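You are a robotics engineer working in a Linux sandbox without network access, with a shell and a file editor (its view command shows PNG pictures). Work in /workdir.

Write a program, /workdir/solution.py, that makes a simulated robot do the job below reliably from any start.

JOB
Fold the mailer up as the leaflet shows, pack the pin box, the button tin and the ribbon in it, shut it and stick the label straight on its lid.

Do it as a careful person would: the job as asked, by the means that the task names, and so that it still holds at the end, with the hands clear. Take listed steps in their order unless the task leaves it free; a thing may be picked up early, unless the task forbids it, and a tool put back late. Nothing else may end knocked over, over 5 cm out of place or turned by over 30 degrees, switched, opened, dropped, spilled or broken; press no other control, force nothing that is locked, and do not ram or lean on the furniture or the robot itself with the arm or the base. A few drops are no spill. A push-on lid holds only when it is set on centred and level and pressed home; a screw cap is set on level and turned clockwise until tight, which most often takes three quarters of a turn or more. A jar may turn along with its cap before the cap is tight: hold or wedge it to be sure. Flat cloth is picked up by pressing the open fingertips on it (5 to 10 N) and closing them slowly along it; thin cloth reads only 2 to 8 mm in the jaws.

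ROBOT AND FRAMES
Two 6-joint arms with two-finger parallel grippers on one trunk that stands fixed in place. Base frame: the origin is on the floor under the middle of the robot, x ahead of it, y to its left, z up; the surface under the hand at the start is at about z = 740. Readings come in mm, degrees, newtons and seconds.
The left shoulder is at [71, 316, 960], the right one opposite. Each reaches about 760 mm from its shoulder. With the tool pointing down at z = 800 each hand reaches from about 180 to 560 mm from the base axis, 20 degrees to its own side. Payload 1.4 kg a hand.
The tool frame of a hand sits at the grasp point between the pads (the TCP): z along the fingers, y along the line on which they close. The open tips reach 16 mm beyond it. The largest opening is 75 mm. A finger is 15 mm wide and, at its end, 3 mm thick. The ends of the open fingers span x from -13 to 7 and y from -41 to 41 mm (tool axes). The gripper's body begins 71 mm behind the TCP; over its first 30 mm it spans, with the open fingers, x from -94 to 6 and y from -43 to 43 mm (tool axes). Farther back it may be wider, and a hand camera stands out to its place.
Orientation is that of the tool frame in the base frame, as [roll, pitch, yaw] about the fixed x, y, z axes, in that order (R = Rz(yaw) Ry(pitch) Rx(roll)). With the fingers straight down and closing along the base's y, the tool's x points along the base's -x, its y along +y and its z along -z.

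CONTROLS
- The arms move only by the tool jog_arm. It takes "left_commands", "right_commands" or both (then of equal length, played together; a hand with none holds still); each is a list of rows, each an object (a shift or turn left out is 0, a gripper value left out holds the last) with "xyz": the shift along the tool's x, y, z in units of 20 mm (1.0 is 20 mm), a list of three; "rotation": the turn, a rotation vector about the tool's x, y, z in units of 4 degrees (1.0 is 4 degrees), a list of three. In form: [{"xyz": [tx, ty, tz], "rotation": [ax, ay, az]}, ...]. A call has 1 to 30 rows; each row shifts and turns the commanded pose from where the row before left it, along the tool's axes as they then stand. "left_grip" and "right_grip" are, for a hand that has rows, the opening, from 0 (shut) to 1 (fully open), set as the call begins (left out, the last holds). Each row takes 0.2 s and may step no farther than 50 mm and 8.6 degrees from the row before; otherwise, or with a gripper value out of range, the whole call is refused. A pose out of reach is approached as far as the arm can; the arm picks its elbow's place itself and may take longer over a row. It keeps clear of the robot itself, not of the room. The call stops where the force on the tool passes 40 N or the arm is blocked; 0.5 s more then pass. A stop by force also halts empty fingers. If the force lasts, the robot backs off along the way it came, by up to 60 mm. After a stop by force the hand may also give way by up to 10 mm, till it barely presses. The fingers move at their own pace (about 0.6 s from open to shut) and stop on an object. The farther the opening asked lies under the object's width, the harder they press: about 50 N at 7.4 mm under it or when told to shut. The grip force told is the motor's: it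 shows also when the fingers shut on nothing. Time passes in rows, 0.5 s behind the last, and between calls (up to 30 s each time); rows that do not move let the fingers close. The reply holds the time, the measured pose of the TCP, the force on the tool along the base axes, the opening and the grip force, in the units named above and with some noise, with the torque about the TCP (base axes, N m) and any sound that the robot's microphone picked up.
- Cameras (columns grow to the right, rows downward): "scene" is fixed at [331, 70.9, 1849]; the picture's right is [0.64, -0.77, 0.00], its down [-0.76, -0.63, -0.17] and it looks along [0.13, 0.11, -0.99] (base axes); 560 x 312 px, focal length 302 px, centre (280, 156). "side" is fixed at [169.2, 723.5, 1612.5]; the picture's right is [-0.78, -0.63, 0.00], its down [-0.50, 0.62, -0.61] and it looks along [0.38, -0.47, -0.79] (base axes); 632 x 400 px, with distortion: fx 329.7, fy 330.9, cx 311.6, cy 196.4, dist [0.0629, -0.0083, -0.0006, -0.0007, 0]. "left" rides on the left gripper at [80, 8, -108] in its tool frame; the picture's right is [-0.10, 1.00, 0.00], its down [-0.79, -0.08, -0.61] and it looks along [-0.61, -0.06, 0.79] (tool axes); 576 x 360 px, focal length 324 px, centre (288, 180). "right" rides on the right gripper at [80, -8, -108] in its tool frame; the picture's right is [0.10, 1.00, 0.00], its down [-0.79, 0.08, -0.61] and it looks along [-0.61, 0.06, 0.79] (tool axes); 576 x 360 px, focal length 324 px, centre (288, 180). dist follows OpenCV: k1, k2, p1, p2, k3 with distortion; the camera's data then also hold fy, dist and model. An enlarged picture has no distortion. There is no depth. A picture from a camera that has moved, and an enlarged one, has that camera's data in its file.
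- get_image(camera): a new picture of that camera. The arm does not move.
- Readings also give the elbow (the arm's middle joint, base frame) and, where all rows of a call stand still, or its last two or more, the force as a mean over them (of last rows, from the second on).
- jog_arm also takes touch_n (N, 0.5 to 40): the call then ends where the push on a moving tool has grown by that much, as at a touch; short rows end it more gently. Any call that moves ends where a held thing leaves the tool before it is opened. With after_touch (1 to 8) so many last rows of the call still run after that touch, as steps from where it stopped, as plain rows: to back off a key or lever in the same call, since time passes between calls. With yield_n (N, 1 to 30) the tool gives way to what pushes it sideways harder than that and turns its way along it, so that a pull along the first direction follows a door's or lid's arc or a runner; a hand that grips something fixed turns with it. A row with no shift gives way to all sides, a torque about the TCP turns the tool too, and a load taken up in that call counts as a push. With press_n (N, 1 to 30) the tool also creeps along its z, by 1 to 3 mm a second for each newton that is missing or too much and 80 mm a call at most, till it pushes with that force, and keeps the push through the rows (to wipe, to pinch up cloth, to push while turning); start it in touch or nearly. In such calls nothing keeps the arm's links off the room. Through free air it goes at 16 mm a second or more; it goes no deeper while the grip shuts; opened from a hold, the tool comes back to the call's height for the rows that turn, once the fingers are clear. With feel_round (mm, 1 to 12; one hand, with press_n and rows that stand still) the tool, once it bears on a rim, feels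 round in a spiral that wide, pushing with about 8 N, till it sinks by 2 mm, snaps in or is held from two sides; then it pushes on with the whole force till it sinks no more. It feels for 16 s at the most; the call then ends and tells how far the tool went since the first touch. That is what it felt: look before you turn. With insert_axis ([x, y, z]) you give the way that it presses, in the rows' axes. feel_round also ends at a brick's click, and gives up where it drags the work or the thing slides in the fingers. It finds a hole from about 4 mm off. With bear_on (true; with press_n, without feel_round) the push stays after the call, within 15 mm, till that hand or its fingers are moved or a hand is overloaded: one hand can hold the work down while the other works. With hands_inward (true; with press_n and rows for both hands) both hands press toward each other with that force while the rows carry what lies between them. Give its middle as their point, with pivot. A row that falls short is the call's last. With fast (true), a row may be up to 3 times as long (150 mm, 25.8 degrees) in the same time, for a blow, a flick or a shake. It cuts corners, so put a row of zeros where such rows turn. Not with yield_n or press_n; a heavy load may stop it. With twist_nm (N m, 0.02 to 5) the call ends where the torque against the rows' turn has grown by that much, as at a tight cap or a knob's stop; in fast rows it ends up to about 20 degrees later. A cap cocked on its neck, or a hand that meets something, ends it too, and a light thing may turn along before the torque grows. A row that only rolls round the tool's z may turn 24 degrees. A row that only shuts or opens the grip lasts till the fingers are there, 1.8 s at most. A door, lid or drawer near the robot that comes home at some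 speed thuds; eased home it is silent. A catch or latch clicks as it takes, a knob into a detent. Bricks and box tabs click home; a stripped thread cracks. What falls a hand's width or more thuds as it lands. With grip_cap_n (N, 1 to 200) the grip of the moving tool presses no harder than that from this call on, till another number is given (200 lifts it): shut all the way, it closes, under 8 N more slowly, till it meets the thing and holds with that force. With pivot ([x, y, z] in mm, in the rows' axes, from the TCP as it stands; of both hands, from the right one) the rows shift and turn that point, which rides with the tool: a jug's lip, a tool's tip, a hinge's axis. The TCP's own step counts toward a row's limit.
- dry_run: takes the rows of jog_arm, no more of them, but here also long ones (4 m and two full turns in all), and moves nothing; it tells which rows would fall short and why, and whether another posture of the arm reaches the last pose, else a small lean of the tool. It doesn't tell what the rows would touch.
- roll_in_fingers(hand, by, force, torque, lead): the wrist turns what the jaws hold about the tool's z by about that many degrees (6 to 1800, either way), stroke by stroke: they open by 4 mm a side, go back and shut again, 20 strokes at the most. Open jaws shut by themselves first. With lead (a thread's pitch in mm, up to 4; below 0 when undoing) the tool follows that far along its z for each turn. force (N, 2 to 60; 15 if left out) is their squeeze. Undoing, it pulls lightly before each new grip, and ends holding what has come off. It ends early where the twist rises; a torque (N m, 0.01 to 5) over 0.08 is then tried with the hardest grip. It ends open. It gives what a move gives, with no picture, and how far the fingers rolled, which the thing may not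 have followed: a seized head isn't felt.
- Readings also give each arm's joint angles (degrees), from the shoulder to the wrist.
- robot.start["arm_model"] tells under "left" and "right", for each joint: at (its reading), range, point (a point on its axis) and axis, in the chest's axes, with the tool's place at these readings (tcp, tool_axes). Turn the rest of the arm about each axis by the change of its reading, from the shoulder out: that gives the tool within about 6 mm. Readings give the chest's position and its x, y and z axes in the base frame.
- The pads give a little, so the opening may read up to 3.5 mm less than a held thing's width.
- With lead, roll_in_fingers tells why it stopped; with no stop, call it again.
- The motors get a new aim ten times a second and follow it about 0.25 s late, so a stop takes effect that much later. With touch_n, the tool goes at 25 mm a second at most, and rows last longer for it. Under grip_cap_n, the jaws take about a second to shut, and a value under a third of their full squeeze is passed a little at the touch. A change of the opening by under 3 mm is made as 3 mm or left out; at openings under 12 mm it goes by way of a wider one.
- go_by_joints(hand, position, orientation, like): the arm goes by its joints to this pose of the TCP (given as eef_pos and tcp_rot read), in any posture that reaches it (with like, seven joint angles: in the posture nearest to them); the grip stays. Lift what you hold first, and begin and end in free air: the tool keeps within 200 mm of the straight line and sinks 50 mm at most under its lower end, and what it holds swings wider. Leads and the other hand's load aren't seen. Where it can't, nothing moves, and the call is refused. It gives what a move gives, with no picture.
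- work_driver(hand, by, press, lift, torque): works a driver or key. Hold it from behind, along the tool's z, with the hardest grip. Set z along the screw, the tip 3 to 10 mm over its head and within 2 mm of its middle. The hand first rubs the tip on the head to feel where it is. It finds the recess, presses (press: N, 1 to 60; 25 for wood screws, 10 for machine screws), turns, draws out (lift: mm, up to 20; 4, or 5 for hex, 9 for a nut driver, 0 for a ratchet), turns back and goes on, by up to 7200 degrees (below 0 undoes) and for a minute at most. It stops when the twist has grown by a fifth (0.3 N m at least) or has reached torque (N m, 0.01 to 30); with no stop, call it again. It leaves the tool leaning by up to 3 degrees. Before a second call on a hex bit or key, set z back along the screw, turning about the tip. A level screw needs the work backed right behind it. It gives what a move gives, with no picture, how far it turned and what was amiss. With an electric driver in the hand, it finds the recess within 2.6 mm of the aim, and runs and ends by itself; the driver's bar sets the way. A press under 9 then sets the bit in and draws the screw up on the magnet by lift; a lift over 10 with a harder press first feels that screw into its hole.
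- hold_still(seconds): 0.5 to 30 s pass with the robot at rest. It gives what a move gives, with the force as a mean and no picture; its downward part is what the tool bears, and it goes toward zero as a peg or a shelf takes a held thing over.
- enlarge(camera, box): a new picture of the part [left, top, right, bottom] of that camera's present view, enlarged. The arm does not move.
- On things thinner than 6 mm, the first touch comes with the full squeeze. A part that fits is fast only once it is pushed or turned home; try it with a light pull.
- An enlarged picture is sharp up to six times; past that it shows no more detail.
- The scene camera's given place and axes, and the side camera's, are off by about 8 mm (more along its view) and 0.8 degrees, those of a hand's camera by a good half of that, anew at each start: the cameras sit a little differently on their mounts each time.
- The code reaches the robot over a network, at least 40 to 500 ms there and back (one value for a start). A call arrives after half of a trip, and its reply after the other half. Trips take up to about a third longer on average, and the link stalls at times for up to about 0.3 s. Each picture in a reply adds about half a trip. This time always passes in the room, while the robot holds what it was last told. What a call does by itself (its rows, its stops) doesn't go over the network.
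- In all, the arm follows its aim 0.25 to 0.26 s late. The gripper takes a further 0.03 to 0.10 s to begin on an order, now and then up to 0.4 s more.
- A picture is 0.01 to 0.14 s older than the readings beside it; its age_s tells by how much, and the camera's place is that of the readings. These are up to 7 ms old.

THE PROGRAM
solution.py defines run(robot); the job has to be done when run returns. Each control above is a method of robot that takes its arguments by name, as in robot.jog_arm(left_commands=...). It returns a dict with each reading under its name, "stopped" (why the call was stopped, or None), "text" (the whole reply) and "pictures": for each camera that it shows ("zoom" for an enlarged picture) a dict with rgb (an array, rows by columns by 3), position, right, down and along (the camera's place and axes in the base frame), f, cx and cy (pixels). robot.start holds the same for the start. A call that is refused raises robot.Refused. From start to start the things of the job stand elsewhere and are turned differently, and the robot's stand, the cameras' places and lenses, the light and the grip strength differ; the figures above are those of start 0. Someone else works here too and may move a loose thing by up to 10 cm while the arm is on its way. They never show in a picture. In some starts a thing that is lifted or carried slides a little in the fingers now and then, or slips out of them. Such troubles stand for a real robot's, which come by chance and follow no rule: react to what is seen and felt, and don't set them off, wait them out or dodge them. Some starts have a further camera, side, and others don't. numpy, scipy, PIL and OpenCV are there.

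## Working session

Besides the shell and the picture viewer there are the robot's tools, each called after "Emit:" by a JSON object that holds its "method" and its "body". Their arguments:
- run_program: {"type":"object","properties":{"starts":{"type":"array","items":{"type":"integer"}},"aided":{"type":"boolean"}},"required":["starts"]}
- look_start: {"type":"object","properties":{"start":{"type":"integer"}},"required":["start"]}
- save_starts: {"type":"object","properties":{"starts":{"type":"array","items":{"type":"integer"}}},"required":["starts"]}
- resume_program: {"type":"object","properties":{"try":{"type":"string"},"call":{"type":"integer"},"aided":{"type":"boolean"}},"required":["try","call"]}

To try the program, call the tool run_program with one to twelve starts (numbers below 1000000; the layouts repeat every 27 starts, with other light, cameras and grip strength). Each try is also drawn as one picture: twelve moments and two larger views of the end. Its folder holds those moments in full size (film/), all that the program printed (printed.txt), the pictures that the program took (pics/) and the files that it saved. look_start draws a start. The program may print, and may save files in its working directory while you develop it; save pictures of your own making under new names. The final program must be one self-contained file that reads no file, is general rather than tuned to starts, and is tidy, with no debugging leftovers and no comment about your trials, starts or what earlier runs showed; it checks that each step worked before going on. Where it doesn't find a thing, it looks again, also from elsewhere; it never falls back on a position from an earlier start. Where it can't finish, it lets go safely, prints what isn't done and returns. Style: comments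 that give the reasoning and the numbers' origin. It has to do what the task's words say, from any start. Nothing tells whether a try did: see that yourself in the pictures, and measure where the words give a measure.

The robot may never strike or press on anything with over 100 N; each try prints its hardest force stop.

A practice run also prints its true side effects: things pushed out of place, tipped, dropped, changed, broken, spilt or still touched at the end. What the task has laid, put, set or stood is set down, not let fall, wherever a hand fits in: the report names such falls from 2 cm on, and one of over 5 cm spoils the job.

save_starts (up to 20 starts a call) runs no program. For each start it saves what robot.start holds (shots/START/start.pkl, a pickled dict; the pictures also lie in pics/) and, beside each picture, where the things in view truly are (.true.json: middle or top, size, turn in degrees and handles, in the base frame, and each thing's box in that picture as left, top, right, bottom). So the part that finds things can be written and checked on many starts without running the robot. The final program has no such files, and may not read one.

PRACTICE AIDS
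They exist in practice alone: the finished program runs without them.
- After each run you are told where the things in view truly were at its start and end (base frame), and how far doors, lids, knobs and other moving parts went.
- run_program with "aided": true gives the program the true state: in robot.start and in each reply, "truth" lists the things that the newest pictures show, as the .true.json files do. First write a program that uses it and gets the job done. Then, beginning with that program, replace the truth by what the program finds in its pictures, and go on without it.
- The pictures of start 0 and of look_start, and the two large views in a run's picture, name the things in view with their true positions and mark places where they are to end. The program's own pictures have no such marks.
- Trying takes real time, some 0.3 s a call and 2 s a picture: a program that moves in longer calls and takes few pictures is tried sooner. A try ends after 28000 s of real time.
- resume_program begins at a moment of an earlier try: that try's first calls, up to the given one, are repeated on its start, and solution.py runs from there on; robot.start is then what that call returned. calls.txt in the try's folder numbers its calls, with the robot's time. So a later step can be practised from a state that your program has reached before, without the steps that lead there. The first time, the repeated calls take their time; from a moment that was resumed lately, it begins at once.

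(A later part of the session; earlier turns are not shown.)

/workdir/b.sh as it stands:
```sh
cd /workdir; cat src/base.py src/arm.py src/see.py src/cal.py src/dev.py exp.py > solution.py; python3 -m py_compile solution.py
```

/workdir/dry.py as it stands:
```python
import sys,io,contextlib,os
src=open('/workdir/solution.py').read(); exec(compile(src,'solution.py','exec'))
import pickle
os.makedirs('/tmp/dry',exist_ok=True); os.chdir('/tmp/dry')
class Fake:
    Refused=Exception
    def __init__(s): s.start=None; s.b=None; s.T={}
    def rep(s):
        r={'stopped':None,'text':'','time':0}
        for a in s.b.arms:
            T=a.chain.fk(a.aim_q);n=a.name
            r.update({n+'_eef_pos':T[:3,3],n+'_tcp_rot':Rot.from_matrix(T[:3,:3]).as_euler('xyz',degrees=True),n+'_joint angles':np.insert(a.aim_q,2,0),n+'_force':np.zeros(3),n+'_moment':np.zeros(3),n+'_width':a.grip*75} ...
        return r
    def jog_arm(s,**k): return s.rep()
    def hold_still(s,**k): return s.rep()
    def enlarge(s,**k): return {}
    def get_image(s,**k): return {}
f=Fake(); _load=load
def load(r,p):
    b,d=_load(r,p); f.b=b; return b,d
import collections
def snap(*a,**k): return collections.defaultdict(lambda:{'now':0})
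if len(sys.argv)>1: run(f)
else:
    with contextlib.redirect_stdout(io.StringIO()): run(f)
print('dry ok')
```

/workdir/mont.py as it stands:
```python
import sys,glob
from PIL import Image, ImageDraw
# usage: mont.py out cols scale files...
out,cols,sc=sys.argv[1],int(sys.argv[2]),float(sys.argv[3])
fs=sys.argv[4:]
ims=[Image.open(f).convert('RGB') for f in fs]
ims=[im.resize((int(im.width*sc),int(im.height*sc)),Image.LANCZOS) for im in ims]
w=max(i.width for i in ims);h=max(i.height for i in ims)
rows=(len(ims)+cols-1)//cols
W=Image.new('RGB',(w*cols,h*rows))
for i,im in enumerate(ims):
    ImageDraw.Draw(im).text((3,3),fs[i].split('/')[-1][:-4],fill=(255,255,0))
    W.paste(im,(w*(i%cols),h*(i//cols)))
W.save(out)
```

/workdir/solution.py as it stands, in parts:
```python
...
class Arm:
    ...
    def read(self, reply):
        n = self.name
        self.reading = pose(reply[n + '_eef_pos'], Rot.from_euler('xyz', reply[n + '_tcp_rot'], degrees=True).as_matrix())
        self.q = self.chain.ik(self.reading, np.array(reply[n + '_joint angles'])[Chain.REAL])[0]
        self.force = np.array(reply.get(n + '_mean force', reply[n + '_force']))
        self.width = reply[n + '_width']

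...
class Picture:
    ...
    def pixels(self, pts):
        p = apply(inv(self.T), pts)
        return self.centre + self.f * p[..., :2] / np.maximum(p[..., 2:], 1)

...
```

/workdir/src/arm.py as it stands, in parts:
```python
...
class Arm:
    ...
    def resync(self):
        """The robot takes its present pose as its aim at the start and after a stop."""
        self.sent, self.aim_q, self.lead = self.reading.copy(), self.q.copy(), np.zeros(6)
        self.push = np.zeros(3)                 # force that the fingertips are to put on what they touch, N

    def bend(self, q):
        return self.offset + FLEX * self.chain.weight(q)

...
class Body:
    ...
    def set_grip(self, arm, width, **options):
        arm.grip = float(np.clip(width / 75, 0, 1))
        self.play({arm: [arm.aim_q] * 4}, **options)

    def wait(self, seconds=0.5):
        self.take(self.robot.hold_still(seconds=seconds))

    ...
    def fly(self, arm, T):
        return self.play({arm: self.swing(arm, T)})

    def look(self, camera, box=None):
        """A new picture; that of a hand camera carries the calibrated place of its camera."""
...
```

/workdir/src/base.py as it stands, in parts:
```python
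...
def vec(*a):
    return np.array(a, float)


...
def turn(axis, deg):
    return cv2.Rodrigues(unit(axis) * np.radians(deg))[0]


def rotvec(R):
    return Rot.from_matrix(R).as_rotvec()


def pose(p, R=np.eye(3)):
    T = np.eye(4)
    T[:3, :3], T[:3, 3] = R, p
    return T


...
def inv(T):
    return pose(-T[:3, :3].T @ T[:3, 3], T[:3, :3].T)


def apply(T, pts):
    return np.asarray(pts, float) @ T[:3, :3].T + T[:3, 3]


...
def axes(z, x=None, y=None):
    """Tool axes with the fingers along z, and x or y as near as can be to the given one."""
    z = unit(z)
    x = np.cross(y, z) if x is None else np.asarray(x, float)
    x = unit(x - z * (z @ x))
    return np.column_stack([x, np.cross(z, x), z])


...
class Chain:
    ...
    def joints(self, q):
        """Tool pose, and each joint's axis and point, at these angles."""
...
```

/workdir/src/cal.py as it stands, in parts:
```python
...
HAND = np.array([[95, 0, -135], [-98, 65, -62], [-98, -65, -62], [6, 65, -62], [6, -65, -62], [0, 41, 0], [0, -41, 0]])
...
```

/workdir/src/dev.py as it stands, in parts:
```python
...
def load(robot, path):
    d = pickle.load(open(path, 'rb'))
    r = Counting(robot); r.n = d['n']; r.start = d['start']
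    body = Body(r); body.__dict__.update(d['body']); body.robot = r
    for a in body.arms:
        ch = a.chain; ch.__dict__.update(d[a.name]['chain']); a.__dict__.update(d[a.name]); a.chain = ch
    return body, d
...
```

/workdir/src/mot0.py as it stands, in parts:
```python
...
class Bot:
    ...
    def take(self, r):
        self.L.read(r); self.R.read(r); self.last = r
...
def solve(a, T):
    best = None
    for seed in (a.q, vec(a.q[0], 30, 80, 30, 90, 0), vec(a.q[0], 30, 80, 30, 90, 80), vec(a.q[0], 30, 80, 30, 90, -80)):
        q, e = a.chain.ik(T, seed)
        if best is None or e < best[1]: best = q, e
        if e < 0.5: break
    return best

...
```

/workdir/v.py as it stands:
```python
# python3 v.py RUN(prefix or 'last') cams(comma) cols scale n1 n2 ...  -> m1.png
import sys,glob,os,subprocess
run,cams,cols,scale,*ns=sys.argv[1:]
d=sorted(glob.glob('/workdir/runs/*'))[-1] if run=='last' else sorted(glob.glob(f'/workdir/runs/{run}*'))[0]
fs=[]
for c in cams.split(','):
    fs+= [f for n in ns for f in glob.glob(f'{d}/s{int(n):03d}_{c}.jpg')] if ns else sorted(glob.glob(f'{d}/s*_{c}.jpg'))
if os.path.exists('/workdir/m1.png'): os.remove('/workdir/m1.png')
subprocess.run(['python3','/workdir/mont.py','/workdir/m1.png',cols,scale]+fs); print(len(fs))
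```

Emit:
{"method": "resume_program", "body": {"try": "015_start2", "call": 95, "aided": true}}

```text
start 2: the program ran to its end; ended at 295 s after 40 calls; force stops 0; side effects: mailer left side is still touched; picture: runs/017_start2/film.png
truly, at the start (base frame, mm): mailer middle [342.0, -5.0, 741.0], turned -86.0 degrees; pin box middle [394.0, 351.0, 756.0], turned 142.0 degrees; mailer inside top [346.0, -5.0, 743.0], turned -86.0 degrees; button tin middle [448.0, 407.0, 756.0], turned 124.0 degrees; ribbon middle [339.0, 294.0, 756.0], turned 156.0 degrees; label middle [576.0, -270.0, 815.0], turned -113.0 degrees; mailer front wall middle [263.0, -11.0, 741.0], turned to 0.0 degrees (shut 90.0, open 0.0); mailer right front ear middle [273.0, -122.0, 741.0], turned to -0.0 degrees (shut 90.0, open 0.0); mailer right outer wall middle [351.0, -129.0, 741.0], turned to -0.0 degrees (shut 90.0, open 0.0); mailer left front ear middle [256.0, 100.0, 741.0], turned to -0.0 degrees (shut 90.0, open 0.0); mailer back wall middle [422.0, 1.0, 741.0], turned to -0.0 degrees (shut 90.0, open 0.0); mailer right wall top middle [354.0, -162.0, 741.0], turned to -0.0 degrees (shut 90.0, open 0.0); mailer left outer wall middle [333.0, 119.0, 741.0], turned to -0.0 degrees (shut 90.0, open 0.0); mailer right back ear middle [428.0, -110.0, 741.0], turned to 0.0 degrees (shut 90.0, open 0.0); mailer right inner wall middle [356.0, -195.0, 741.0], turned to -0.0 degrees (shut 90.0, open 0.0); mailer left wall top middle [330.0, 153.0, 741.0], turned to -0.0 degrees (shut 90.0, open 0.0)
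truly, at the end (base frame, mm): mailer middle [344.0, -7.0, 742.0], turned -85.0 degrees; pin box middle [394.0, 351.0, 756.0], turned 142.0 degrees; mailer inside top [348.0, -6.0, 743.0], turned -85.0 degrees; button tin middle [448.0, 407.0, 756.0], turned 124.0 degrees; ribbon middle [339.0, 294.0, 756.0], turned 156.0 degrees; label middle [576.0, -270.0, 815.0], turned -113.0 degrees; mailer left outer wall middle [334.0, 117.0, 741.0], turned to 0.0 degrees (shut 90.0, open 0.0); mailer left wall top middle [331.0, 151.0, 741.0], turned to 0.1 degrees (shut 90.0, open 0.0); mailer left front ear middle [258.0, 98.0, 746.0], turned to 0.0 degrees (shut 90.0, open 0.0); mailer left back ear middle [413.0, 111.0, 742.0], turned to 0.0 degrees (shut 90.0, open 0.0); mailer left inner wall middle [329.0, 183.0, 742.0], turned to -0.0 degrees (shut 90.0, open 0.0); mailer front wall middle [266.0, -13.0, 746.0], turned to 8.0 degrees (shut 90.0, open 0.0); mailer back wall middle [424.0, 0.0, 742.0], turned to 0.0 degrees (shut 90.0, open 0.0); mailer left lid wing middle [492.0, 110.0, 742.0], turned to 0.0 degrees (shut 90.0, open 0.0); mailer lid middle [501.0, 6.0, 742.0], turned to -0.0 degrees (shut 90.0, open 0.0); mailer right front ear middle [276.0, -124.0, 746.0], turned to 0.0 degrees (shut 90.0, open 0.0)
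truly, parts that move: mailer front wall turns from 90 (shut) to 0 (open) degrees: 0 at the start, 0 to 8 on the way, 8 at the end; mailer right front ear turns from 90 (shut) to 0 (open) degrees: -0 at the start, -0 to -0 on the way, 0 at the end; mailer right outer wall turns from 90 (shut) to 0 (open) degrees: -0 at the start, -0 to -0 on the way, -0 at the end; mailer left front ear turns from 90 (shut) to 0 (open) degrees: -0 at the start, -0 to -0 on the way, 0 at the end; mailer back wall turns from 90 (shut) to 0 (open) degrees: -0 at the start, -0 to -0 on the way, 0 at the end; mailer right wall top turns from 90 (shut) to 0 (open) degrees: -0 at the start, -0 to -0 on the way, -0 at the end; mailer left outer wall turns from 90 (shut) to 0 (open) degrees: -0 at the start, -0 to 0.1 on the way, 0 at the end; mailer right back ear turns from 90 (shut) to 0 (open) degrees: 0 at the start, 0 to 0 on the way, 0 at the end
   (101) right hand out of reach, approached as far as the arm can: row 10 (row 10: the arm would meet the robot's body; short by 4.0 mm and 3.0 degrees)
   (102) right hand out of reach, approached as far as the arm can: row 1 (row 1: the arm would meet the robot's body; short by 10.0 mm and 0.0 degrees)
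     right now [  46.8 -100.9   58. ] aim [  50.1 -119.     2.5] F [-2.8  1.8 -0.2] w 0.0 q [ 68.  18. 131.  20. 109. -27.]
     right now [ 45.1 -87.   56.6] aim [  50.1 -104.     2.5] F [ 1.6 -1.5  0.7] w 0.0 q [ 66.  19. 130.  19. 109. -29.]
[105] under: F=8 | M [344.0, -6.0, 742.0] -85 tilt 0 
     right now [ 41.  -54.3  86.1] aim [ 50.1 -84.   30.1] F [-0.1 -0.6 -1.4] w 0.0 q [ 59.  18. 120.  29. 103. -35.]
[107] at 45: F=8 | M [344.0, -6.0, 742.0] -85 tilt 0 
[109] released: F=8 | M [344.0, -6.0, 742.0] -85 tilt 0 
     right now [ 39.9 -43.8  95.9] aim [ 50.1 -75.4  38.2] F [ 3.9 -4.3  0. ] w 0.0 q [ 55.  20. 113.  37.  97. -38.]
[111] at 60: F=8 | M [344.0, -6.0, 742.0] -85 tilt 0 
[114] released: F=8 | M [344.0, -6.0, 742.0] -85 tilt 0 
     right now [ 44.5 -23.1  93.8] aim [ 50.1 -53.5  46.5] F [ 2.  -4.7 -0.5] w 0.0 q [ 47.  30.  97.  52.  87. -45.]
[116] at 90: F=8 | M [344.0, -6.0, 742.0] -85 tilt 0 
[118] released: F=8 | M [344.0, -6.0, 742.0] -85 tilt 0 
     right now [ 43.  -11.8  90.7] aim [ 50.1 -41.8  46.1] F [ 3.6 -5.3 -0.3] w 0.0 q [ 46.  32.  94.  53.  86. -47.]
[120] at 105: F=8 | M [344.0, -6.0, 742.0] -85 tilt 0 
[122] released: F=8 | M [344.0, -6.0, 742.0] -85 tilt 0 
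     right now [42.6 -1.  85.8] aim [ 50.1 -30.5  42.7] F [ 3.2 -3.9 -0.4] w 0.0 q [ 45.  35.  91.  55.  85. -48.]
[124] at 120: F=8 | M [344.0, -6.0, 742.0] -85 tilt 0 
[127] released: F=8 | M [344.0, -6.0, 742.0] -85 tilt 0 
     right now [41.8  7.9 76.6] aim [ 50.1 -20.4  36.5] F [ 4.4 -5.7  0.3] w 0.0 q [ 44.  38.  87.  56.  85. -49.]
[129] at 135: F=8 | M [344.0, -6.0, 742.0] -85 tilt 0 
[131] released: F=8 | M [344.0, -6.0, 742.0] -85 tilt 0 
[133] 30s: F=8 | M [344.0, -7.0, 742.0] -85 tilt 0 
SAVED a call 135
```

```bash
cd /workdir && ls runs/017_start2/film; python3 - <<'EOF'
import pickle,numpy as np
np.set_printoptions(suppress=True,precision=1)
s=pickle.load(open('shots/2/start.pkl','rb'))
m=s['arm_model']['right']
for k,v in m.items(): print(k,np.array(v).round(2).tolist())
print([k for k in s if k not in ('pictures','arm_model')])
EOF
```

```text
00_173s.png
01_182s.png
02_182s.png
03_193s.png
04_205s.png
05_217s.png
06_217s.png
07_231s.png
08_250s.png
09_291s.png
10_291s.png
11_295s.png
at [46.74, 22.2, 0.0, 83.19, 74.4, 90.44, 46.45]
range [[-148.0, 173.0], [-88.0, 118.0], [0.0, 0.0], [2.0, 175.0], [-88.0, 88.0], [2.0, 178.0], [-118.0, 118.0]]
point [[60.0, -300.0, -40.9], [73.7, -285.4, 0.0], [73.7, -285.4, 0.0], [142.0, -212.8, 244.4], [314.8, -29.2, 237.3], [342.1, -0.2, 163.4], [315.3, -29.1, 128.0]]
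axis [[0.0, 0.0, 1.0], [-0.73, 0.69, 0.0], [0.0, 0.0, 0.0], [-0.73, 0.69, 0.0], [-0.73, 0.69, 0.0], [-0.69, -0.73, -0.0], [0.01, -0.0, -1.0]]Traceback (most recent call last):
  File "<stdin>", line 5, in <module>
numpy._core._exceptions._UFuncOutputCastingError: Cannot cast ufunc 'multiply' output from dtype('float64') to dtype('bool') with casting rule 'same_kind'
```

View /workdir/runs/017_start2/film.png

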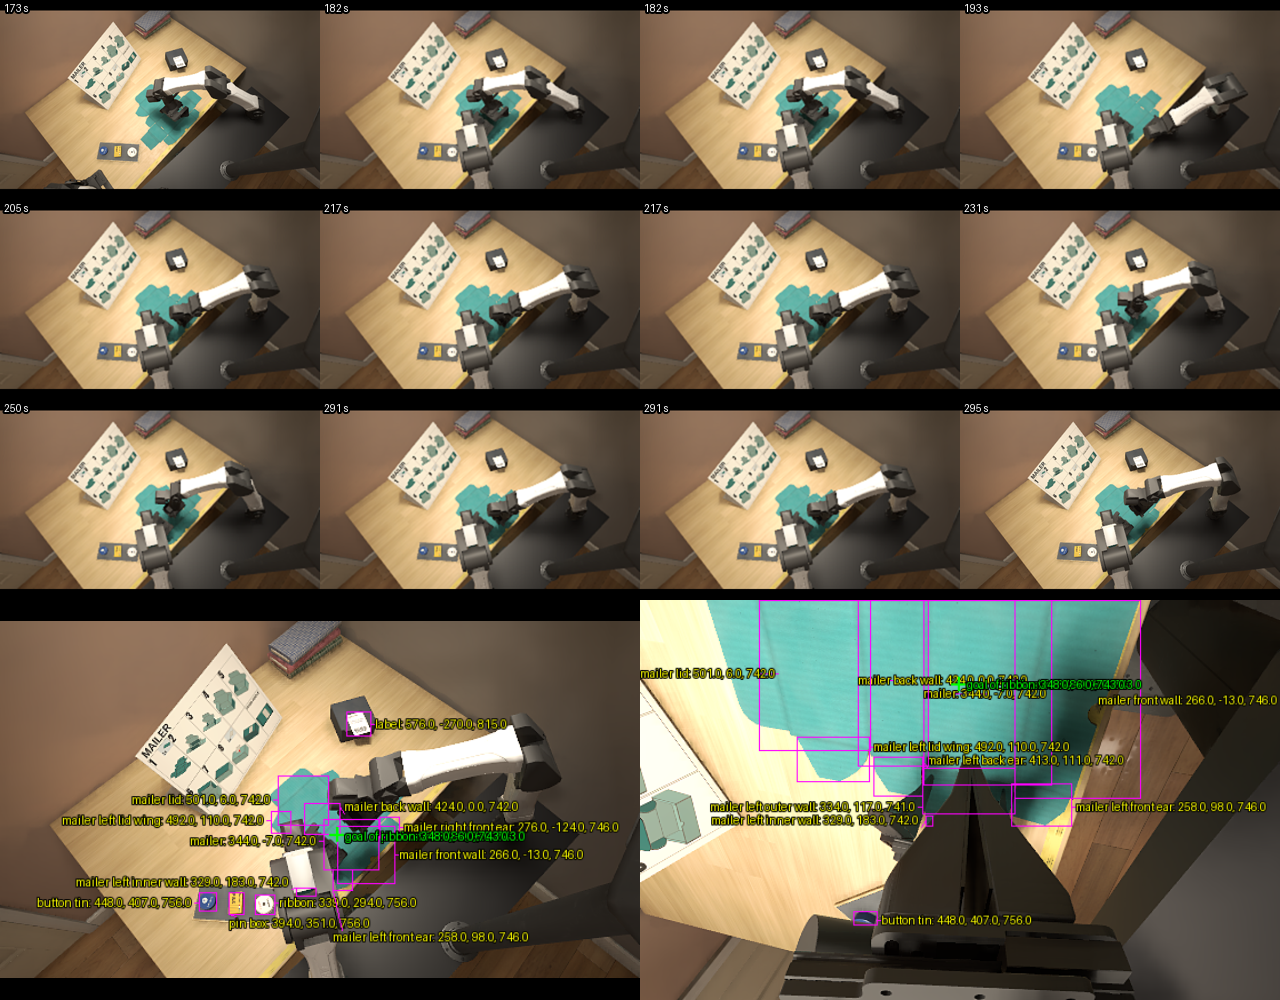

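```bash
cd /workdir && python3 v.py last left 2 0.7 105 133; sed -n 94,106p runs/017_start2/calls.txt; python3 - <<'EOF'
import pickle
d=pickle.load(open('/workdir/runs/017_start2/a.pkl','rb'))
print(d['left']['width'],d['left']['grip'],d['right']['width'])
s=pickle.load(open('/workdir/shots/2/start.pkl','rb'))
m=s['arm_model']['right']
print({k:v for k,v in m.items() if k not in('at','range','point','axis')})
EOF
```

```text
2
94 172.9 s enlarge
95 174.3 s hold_still
96 176.0 s jog_arm
97 180.2 s jog_arm
98 182.4 s jog_arm
99 184.0 s jog_arm
100 190.0 s jog_arm
101 192.8 s jog_arm
102 193.8 s jog_arm
103 195.5 s jog_arm
104 197.1 s jog_arm
105 197.3 s get_image
106 199.9 s jog_arm
74.9 1.0 0.0
{'slides': [False, False, False, False, False, False, False], 'tcp': [272.4, -29.7, -3.4], 'tool_axes': [[-1.0, -0.0049, -0.0081], [-0.0049, 1.0, -0.0027], [0.0081, -0.0027, -1.0]]}
```

View /workdir/m1.png

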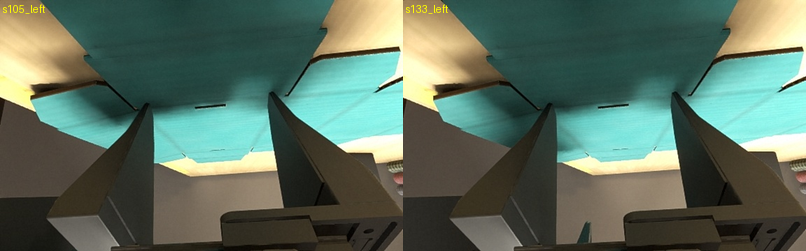

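```bash
cd /workdir && cat > exp.py <<'EOF'
def run(robot):
    body, d = load(robot, '/workdir/runs/017_start2/a.pkl'); M = d['M']; L, R = body.arms
    rng = np.random.default_rng(1); out = []
    R.sent = R.reading
    body.take(robot.go_by_joints(hand='right', position=[330, -200, 900], orientation=[180, 0, 180])); R.resync()
    R.sent = pose([330, -200, 900], axes(-Z, x=-X))
    for kind in ('body', 'arm'):
        n = 0
        while n < 600:
            Rm = turn(Z, rng.uniform(-180, 180)) @ turn(np.r_[rng.normal(size=2), 0], rng.uniform(0, 70)) @ axes(-Z, x=-X)
            p = rng.uniform([130, -350, 740], [330, 250, 860]) if kind == 'body' else rng.uniform([250, -30, 740], [480, 200, 900])
            T = pose(p, Rm)
            q, left = R.solve(T)
            if left > .5: continue
            F, ax, pt = R.chain.joints(q)
            if kind == 'body' and min(pt[3:, 0].min(), apply(T, HAND)[:, 0].min()) > 200: continue
            D = inv(R.sent) @ F
            try:
                rep = robot.dry_run(right_commands=[{'xyz': (D[:3, 3] / 20).tolist(), 'rotation': (np.degrees(rotvec(D[:3, :3])) / 4).tolist()}])
            except robot.Refused as e:
                print(e); return
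            out.append((kind, q, rep['text'])); n += 1
    pickle.dump((out, L.q, list(rep)), open('dry.pkl', 'wb'))
EOF
sh b.sh
```

```text
(no output)
```

Emit:
{"method": "resume_program", "body": {"try": "017_start2", "call": 135}}

```text
start 2: the program ran to its end; ended at 669 s after 1201 calls; force stops 0; side effects: mailer left side is still touched; picture: runs/018_start2/film.png
truly, at the start (base frame, mm): mailer middle [342.0, -5.0, 741.0], turned -86.0 degrees; pin box middle [394.0, 351.0, 756.0], turned 142.0 degrees; mailer inside top [346.0, -5.0, 743.0], turned -86.0 degrees; button tin middle [448.0, 407.0, 756.0], turned 124.0 degrees; ribbon middle [339.0, 294.0, 756.0], turned 156.0 degrees; label middle [576.0, -270.0, 815.0], turned -113.0 degrees; mailer front wall middle [263.0, -11.0, 741.0], turned to 0.0 degrees (shut 90.0, open 0.0); mailer right front ear middle [273.0, -122.0, 741.0], turned to -0.0 degrees (shut 90.0, open 0.0); mailer right outer wall middle [351.0, -129.0, 741.0], turned to -0.0 degrees (shut 90.0, open 0.0); mailer left front ear middle [256.0, 100.0, 741.0], turned to -0.0 degrees (shut 90.0, open 0.0); mailer back wall middle [422.0, 1.0, 741.0], turned to -0.0 degrees (shut 90.0, open 0.0); mailer right wall top middle [354.0, -162.0, 741.0], turned to -0.0 degrees (shut 90.0, open 0.0); mailer left outer wall middle [333.0, 119.0, 741.0], turned to -0.0 degrees (shut 90.0, open 0.0); mailer right back ear middle [428.0, -110.0, 741.0], turned to 0.0 degrees (shut 90.0, open 0.0); mailer right inner wall middle [356.0, -195.0, 741.0], turned to -0.0 degrees (shut 90.0, open 0.0); mailer left wall top middle [330.0, 153.0, 741.0], turned to -0.0 degrees (shut 90.0, open 0.0)
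truly, at the end (base frame, mm): mailer middle [345.0, -8.0, 742.0], turned -85.0 degrees; pin box middle [394.0, 351.0, 756.0], turned 142.0 degrees; mailer inside top [349.0, -8.0, 743.0], turned -85.0 degrees; button tin middle [448.0, 407.0, 756.0], turned 124.0 degrees; ribbon middle [339.0, 294.0, 756.0], turned 156.0 degrees; label middle [576.0, -270.0, 815.0], turned -113.0 degrees; mailer left outer wall middle [335.0, 115.0, 741.0], turned to 0.0 degrees (shut 90.0, open 0.0); mailer left wall top middle [332.0, 149.0, 741.0], turned to 0.1 degrees (shut 90.0, open 0.0); mailer left front ear middle [258.0, 96.0, 746.0], turned to -0.0 degrees (shut 90.0, open 0.0); mailer left back ear middle [414.0, 109.0, 741.0], turned to 0.0 degrees (shut 90.0, open 0.0); mailer left inner wall middle [329.0, 182.0, 742.0], turned to -0.0 degrees (shut 90.0, open 0.0); mailer front wall middle [267.0, -15.0, 746.0], turned to 8.0 degrees (shut 90.0, open 0.0); mailer back wall middle [425.0, -2.0, 742.0], turned to -0.0 degrees (shut 90.0, open 0.0); mailer right inner wall middle [361.0, -198.0, 742.0], turned to 0.0 degrees (shut 90.0, open 0.0); mailer left lid wing middle [493.0, 109.0, 742.0], turned to 0.0 degrees (shut 90.0, open 0.0); mailer right wall top middle [359.0, -166.0, 742.0], turned to -0.0 degrees (shut 90.0, open 0.0)
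truly, parts that move: mailer front wall turns from 90 (shut) to 0 (open) degrees: 0 at the start, 0 to 8 on the way, 8 at the end; mailer right front ear turns from 90 (shut) to 0 (open) degrees: -0 at the start, -0 to -0 on the way, 0 at the end; mailer right outer wall turns from 90 (shut) to 0 (open) degrees: -0 at the start, -0 to -0 on the way, -0 at the end; mailer left front ear turns from 90 (shut) to 0 (open) degrees: -0 at the start, -0 to -0 on the way, -0 at the end; mailer back wall turns from 90 (shut) to 0 (open) degrees: -0 at the start, -0 to -0 on the way, -0 at the end; mailer right wall top turns from 90 (shut) to 0 (open) degrees: -0 at the start, -0 to -0 on the way, -0 at the end; mailer left outer wall turns from 90 (shut) to 0 (open) degrees: -0 at the start, -0 to 0.1 on the way, 0 at the end; mailer right back ear turns from 90 (shut) to 0 (open) degrees: 0 at the start, 0 to 0 on the way, 0 at the end
```

```bash
cd /workdir && python3 - <<'EOF'
import pickle,re,collections
out,q,keys=pickle.load(open('runs/018_start2/dry.pkl','rb'))
print(keys)
c=collections.Counter((k,re.sub(r'-?[\d.]+','#',t)[:260]) for k,_,t in out)
for k,v in c.most_common(12): print(v,k)
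EOF
```

```text
['stopped', 'text', 'right hand would fall short', 'pictures']
332 ('arm', 'every row is in reach')
224 ('body', 'every row is in reach')
190 ('body', "right hand would fall short: row # (row #: the arm would meet the robot's body; short by # mm and # degrees; no clear posture reaches the last pose from here)")
122 ('arm', 'right hand would fall short: row # (row #: the arm would meet the other arm; short by # mm and # degrees; no clear posture reaches the last pose from here; it does with the tool turned by [#, #, #] degrees about the base axes)')
108 ('arm', 'right hand would fall short: row # (row #: the arm would meet the other arm; short by # mm and # degrees; no clear posture reaches the last pose from here)')
61 ('body', "right hand would fall short: row # (row #: the arm would meet the robot's body; short by # mm and # degrees; no clear posture reaches the last pose from here; it does with the tool turned by [#, #, #] degrees about the base axes)")
51 ('body', 'right hand would fall short: row # (row #: the arm would meet the other arm; short by # mm and # degrees; no clear posture reaches the last pose from here)')
48 ('body', 'right hand would fall short: row # (row #: the arm would meet the other arm; short by # mm and # degrees; no clear posture reaches the last pose from here; it does with the tool turned by [#, #, #] degrees about the base axes)')
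21 ('body', 'right hand would fall short: row # (row #: joint # at its end (# is at the shoulder); short by # mm and # degrees; no clear posture reaches the last pose from here)')
17 ('arm', "right hand would fall short: row # (row #: the arm would meet the robot's body; short by # mm and # degrees; no clear posture reaches the last pose from here; it does with the tool turned by [#, #, #] degrees about the base axes)")
10 ('arm', 'right hand would fall short: row # (row #: the arm would meet the other arm; short by # mm and # degrees; another posture of the arm reaches the last pose)')
6 ('arm', "right hand would fall short: row # (row #: the arm would meet the robot's body; short by # mm and # degrees; no clear posture reaches the last pose from here)")
```

```bash
cd /workdir && cat > exp.py <<'EOF'
def run(robot):
    body, d = load(robot, '/workdir/runs/008_start2/cal.pkl'); M = d['M']; L, R = body.arms
    out = []
    C = pose(vec(330, 260, 1010), axes(vec(0, -1, -.12), y=-Z))
    best = None
    for roll in (0, 90, 180, -90):
        T = C @ pose(0 * Z, turn(Z, roll)) @ inv(L.mount) @ pose(16 * Z)
        q, left = L.solve(T); print(roll, left)
        if left < 1 and best is None: best = T
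    body.fly(L, best)
    for w, Rm in ((75, axes(-Z, x=-X)), (75, axes(-Z, x=-Y)), (0, axes(-Z, x=-Y)), (0, axes(-Z, x=vec(.7, -.7, 0))), (75, axes(vec(.8, 0, -.6), x=-Y)), (75, axes(vec(0, .9, -.3), x=-X))):
        body.set_grip(R, w); body.fly(R, pose(vec(350, -110, 860), Rm)); body.wait()
        pic = body.look('left') if not hasattr(robot, 'rep') else None
        if pic: out.append((pic.__dict__, R.q + R.bend(R.q), R.width))
    pickle.dump(out, open('hand.pkl', 'wb'))
EOF
sh b.sh; python3 dry.py v
```

```text
0 113.57504044599173
90 75.80088476522492
180 0.00881520944266704
-90 1.5609730076166564
dry ok
```

Emit:
{"method": "resume_program", "body": {"try": "008_start2", "call": 61}}

```text
start 2: the program ran to its end; ended at 162 s after 19 calls; force stops 0; side effects: none; picture: runs/019_start2/film.png
truly, at the start (base frame, mm): mailer middle [342.0, -5.0, 741.0], turned -86.0 degrees; pin box middle [394.0, 351.0, 756.0], turned 142.0 degrees; mailer inside top [346.0, -5.0, 743.0], turned -86.0 degrees; button tin middle [448.0, 407.0, 756.0], turned 124.0 degrees; ribbon middle [339.0, 294.0, 756.0], turned 156.0 degrees; label middle [576.0, -270.0, 815.0], turned -113.0 degrees; mailer front wall middle [263.0, -11.0, 741.0], turned to 0.0 degrees (shut 90.0, open 0.0); mailer right front ear middle [273.0, -122.0, 741.0], turned to -0.0 degrees (shut 90.0, open 0.0); mailer right outer wall middle [351.0, -129.0, 741.0], turned to -0.0 degrees (shut 90.0, open 0.0); mailer left front ear middle [256.0, 100.0, 741.0], turned to -0.0 degrees (shut 90.0, open 0.0); mailer back wall middle [422.0, 1.0, 741.0], turned to -0.0 degrees (shut 90.0, open 0.0); mailer right wall top middle [354.0, -162.0, 741.0], turned to -0.0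 degrees (shut 90.0, open 0.0); mailer left outer wall middle [333.0, 119.0, 741.0], turned to -0.0 degrees (shut 90.0, open 0.0); mailer right back ear middle [428.0, -110.0, 741.0], turned to 0.0 degrees (shut 90.0, open 0.0); mailer right inner wall middle [356.0, -195.0, 741.0], turned to -0.0 degrees (shut 90.0, open 0.0); mailer left wall top middle [330.0, 153.0, 741.0], turned to -0.0 degrees (shut 90.0, open 0.0)
truly, at the end (base frame, mm): mailer middle [342.0, -5.0, 741.0], turned -86.0 degrees; pin box middle [394.0, 351.0, 756.0], turned 142.0 degrees; mailer inside top [346.0, -5.0, 743.0], turned -86.0 degrees; button tin middle [448.0, 407.0, 756.0], turned 124.0 degrees; ribbon middle [339.0, 294.0, 756.0], turned 156.0 degrees; label middle [576.0, -270.0, 815.0], turned -113.0 degrees; mailer right outer wall middle [351.0, -129.0, 741.0], turned to -0.0 degrees (shut 90.0, open 0.0); mailer right wall top middle [354.0, -162.0, 741.0], turned to -0.0 degrees (shut 90.0, open 0.0); mailer right inner wall middle [356.0, -195.0, 741.0], turned to -0.0 degrees (shut 90.0, open 0.0); mailer right front ear middle [273.0, -122.0, 741.0], turned to -0.0 degrees (shut 90.0, open 0.0); mailer right back ear middle [428.0, -110.0, 741.0], turned to 0.0 degrees (shut 90.0, open 0.0); mailer front wall middle [263.0, -11.0, 741.0], turned to 0.0 degrees (shut 90.0, open 0.0); mailer back wall middle [422.0, 1.0, 741.0], turned to -0.0 degrees (shut 90.0, open 0.0); mailer right lid wing middle [507.0, -97.0, 741.0], turned to 0.0 degrees (shut 90.0, open 0.0); mailer lid middle [499.0, 7.0, 741.0], turned to -0.0 degrees (shut 90.0, open 0.0); mailer left outer wall middle [333.0, 119.0, 741.0], turned to -0.0 degrees (shut 90.0, open 0.0)
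truly, parts that move: mailer front wall turns from 90 (shut) to 0 (open) degrees: 0 at the start, 0 to 0 on the way, 0 at the end; mailer right front ear turns from 90 (shut) to 0 (open) degrees: -0 at the start, -0 to -0 on the way, -0 at the end; mailer right outer wall turns from 90 (shut) to 0 (open) degrees: -0 at the start, -0 to -0 on the way, -0 at the end; mailer left front ear turns from 90 (shut) to 0 (open) degrees: -0 at the start, -0 to -0 on the way, -0 at the end; mailer back wall turns from 90 (shut) to 0 (open) degrees: -0 at the start, -0 to -0 on the way, -0 at the end; mailer right wall top turns from 90 (shut) to 0 (open) degrees: -0 at the start, -0 to -0 on the way, -0 at the end; mailer left outer wall turns from 90 (shut) to 0 (open) degrees: -0 at the start, -0 to -0 on the way, -0 at the end; mailer right back ear turns from 90 (shut) to 0 (open) degrees: 0 at the start, 0 to 0 on the way, 0 at the end
0 113.57504044599173
90 75.80088476522492
180 0.00881520944266704
-90 1.5609730076166564
```

```bash
cd /workdir && cat > lib.py <<'EOF'
import re
_s=open('/workdir/solution.py').read()
exec(compile(_s,'solution.py','exec'))
EOF
cat > t_hand.py <<'EOF'
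from lib import *
class F: start=None; Refused=Exception
body,d=load(F,'/workdir/runs/008_start2/cal.pkl'); R=body.right
ims=[]
for pd,q,w in pickle.load(open('runs/019_start2/hand.pkl','rb')):
    p=Picture.__new__(Picture); p.__dict__=pd
    im=cv2.resize(np.uint8(255*(p.rgb[...,::-1]/255.)**.6),None,fx=2,fy=2,interpolation=cv2.INTER_CUBIC)
    T,ax,pt=R.chain.joints(q); T=T@pose(16*Z)
    print(apply(inv(T),pt[3:]).round(1).tolist())
    def box(x0,x1,y0,y1,z0,z1,c):
        P=np.array([[x,y,z] for x in(x0,x1) for y in (y0,y1) for z in (z0,z1)]);px=np.int32(p.pixels(apply(T,P))*2)
        for i in range(8):
            for b in (1,2,4):
                if not i&b: cv2.line(im,px[i],px[i|b],c,1,cv2.LINE_AA)
    box(-94,6,-43,43,-117,-87,(0,0,255))
    box(-98,6,w/2,w/2+22,-87,-62,(0,255,0));box(-98,6,-w/2-22,-w/2,-87,-62,(0,255,0))
    box(72,96,-20,4,-137,-113,(255,255,0))
    for a in pt[2:]: cv2.circle(im,np.int32(p.pixels(a)*2),int(2*p.f*35/np.linalg.norm(a-p.T[:3,3])),(255,0,255),1)
    ims.append(im[::-1,::-1][:560,270:900])
cv2.imwrite('m1.png',np.vstack([np.hstack(ims[:3]),np.hstack(ims[3:])]))
EOF
python3 t_hand.py
```

```text
Traceback (most recent call last):
  File "/workdir/t_hand.py", line 20, in <module>
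    cv2.imwrite('m1.png',np.vstack([np.hstack(ims[:3]),np.hstack(ims[3:])]))
                                    ~~~~~~~~~^^^^^^^^^
ValueError: need at least one array to concatenate
```

View /workdir/m1.png

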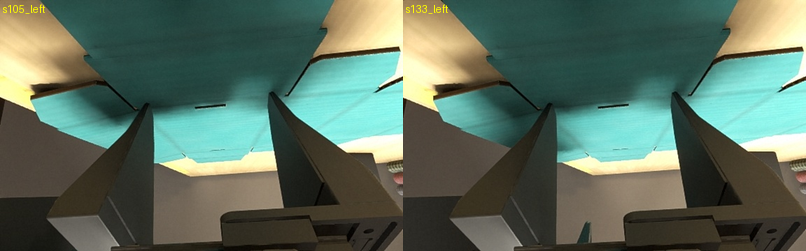

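```bash
cd /workdir && sed -i "s/ if not hasattr(robot, 'rep') else None//" exp.py && sh b.sh && sed -i 's/019_start2/020_start2/' t_hand.py; rm m1.png
```

```text
(no output)
```

Emit:
{"method": "resume_program", "body": {"try": "008_start2", "call": 61}}

```text
start 2: the program ran to its end; ended at 165 s after 25 calls; force stops 0; side effects: none; picture: runs/020_start2/film.png
truly, at the start (base frame, mm): mailer middle [342.0, -5.0, 741.0], turned -86.0 degrees; pin box middle [394.0, 351.0, 756.0], turned 142.0 degrees; mailer inside top [346.0, -5.0, 743.0], turned -86.0 degrees; button tin middle [448.0, 407.0, 756.0], turned 124.0 degrees; ribbon middle [339.0, 294.0, 756.0], turned 156.0 degrees; label middle [576.0, -270.0, 815.0], turned -113.0 degrees; mailer front wall middle [263.0, -11.0, 741.0], turned to 0.0 degrees (shut 90.0, open 0.0); mailer right front ear middle [273.0, -122.0, 741.0], turned to -0.0 degrees (shut 90.0, open 0.0); mailer right outer wall middle [351.0, -129.0, 741.0], turned to -0.0 degrees (shut 90.0, open 0.0); mailer left front ear middle [256.0, 100.0, 741.0], turned to -0.0 degrees (shut 90.0, open 0.0); mailer back wall middle [422.0, 1.0, 741.0], turned to -0.0 degrees (shut 90.0, open 0.0); mailer right wall top middle [354.0, -162.0, 741.0], turned to -0.0 degrees (shut 90.0, open 0.0); mailer left outer wall middle [333.0, 119.0, 741.0], turned to -0.0 degrees (shut 90.0, open 0.0); mailer right back ear middle [428.0, -110.0, 741.0], turned to 0.0 degrees (shut 90.0, open 0.0); mailer right inner wall middle [356.0, -195.0, 741.0], turned to -0.0 degrees (shut 90.0, open 0.0); mailer left wall top middle [330.0, 153.0, 741.0], turned to -0.0 degrees (shut 90.0, open 0.0)
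truly, at the end (base frame, mm): mailer middle [342.0, -5.0, 741.0], turned -86.0 degrees; pin box middle [394.0, 351.0, 756.0], turned 142.0 degrees; mailer inside top [346.0, -5.0, 743.0], turned -86.0 degrees; button tin middle [448.0, 407.0, 756.0], turned 124.0 degrees; ribbon middle [339.0, 294.0, 756.0], turned 156.0 degrees; label middle [576.0, -270.0, 815.0], turned -113.0 degrees; mailer right outer wall middle [351.0, -129.0, 741.0], turned to -0.0 degrees (shut 90.0, open 0.0); mailer right wall top middle [354.0, -162.0, 741.0], turned to -0.0 degrees (shut 90.0, open 0.0); mailer right inner wall middle [356.0, -195.0, 741.0], turned to -0.0 degrees (shut 90.0, open 0.0); mailer right front ear middle [273.0, -122.0, 741.0], turned to -0.0 degrees (shut 90.0, open 0.0); mailer right back ear middle [428.0, -110.0, 741.0], turned to 0.0 degrees (shut 90.0, open 0.0); mailer front wall middle [263.0, -11.0, 741.0], turned to 0.0 degrees (shut 90.0, open 0.0); mailer back wall middle [422.0, 1.0, 741.0], turned to -0.0 degrees (shut 90.0, open 0.0); mailer right lid wing middle [507.0, -97.0, 741.0], turned to 0.0 degrees (shut 90.0, open 0.0); mailer lid middle [499.0, 7.0, 741.0], turned to -0.0 degrees (shut 90.0, open 0.0); mailer left outer wall middle [333.0, 119.0, 741.0], turned to -0.0 degrees (shut 90.0, open 0.0)
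truly, parts that move: mailer front wall turns from 90 (shut) to 0 (open) degrees: 0 at the start, 0 to 0 on the way, 0 at the end; mailer right front ear turns from 90 (shut) to 0 (open) degrees: -0 at the start, -0 to -0 on the way, -0 at the end; mailer right outer wall turns from 90 (shut) to 0 (open) degrees: -0 at the start, -0 to -0 on the way, -0 at the end; mailer left front ear turns from 90 (shut) to 0 (open) degrees: -0 at the start, -0 to -0 on the way, -0 at the end; mailer back wall turns from 90 (shut) to 0 (open) degrees: -0 at the start, -0 to -0 on the way, -0 at the end; mailer right wall top turns from 90 (shut) to 0 (open) degrees: -0 at the start, -0 to -0 on the way, -0 at the end; mailer left outer wall turns from 90 (shut) to 0 (open) degrees: -0 at the start, -0 to -0 on the way, -0 at the end; mailer right back ear turns from 90 (shut) to 0 (open) degrees: 0 at the start, 0 to 0 on the way, 0 at the end
0 113.57504044599173
90 75.80088476522492
180 0.00881520944266704
-90 1.5609730076166564
```

```bash
cd /workdir && python3 t_hand.py
```

```text
[[-43.9, 0.1, -256.4], [-78.3, 19.7, -182.3], [-44.0, 0.0, -147.0]]
[[-44.3, 0.3, -256.4], [-68.7, -30.8, -182.3], [-44.0, 0.0, -147.0]]
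[[-44.3, 0.3, -256.3], [-68.7, -30.8, -182.3], [-44.0, 0.0, -147.0]]
[[-44.4, 0.0, -256.4], [-40.8, -39.4, -182.3], [-44.0, 0.0, -147.0]]
[[-8.0, -34.6, -237.0], [-71.4, -28.4, -182.3], [-44.0, 0.0, -147.0]]
[[-31.8, 69.0, -206.5], [-82.9, 6.9, -182.3], [-44.0, 0.0, -147.0]]
```

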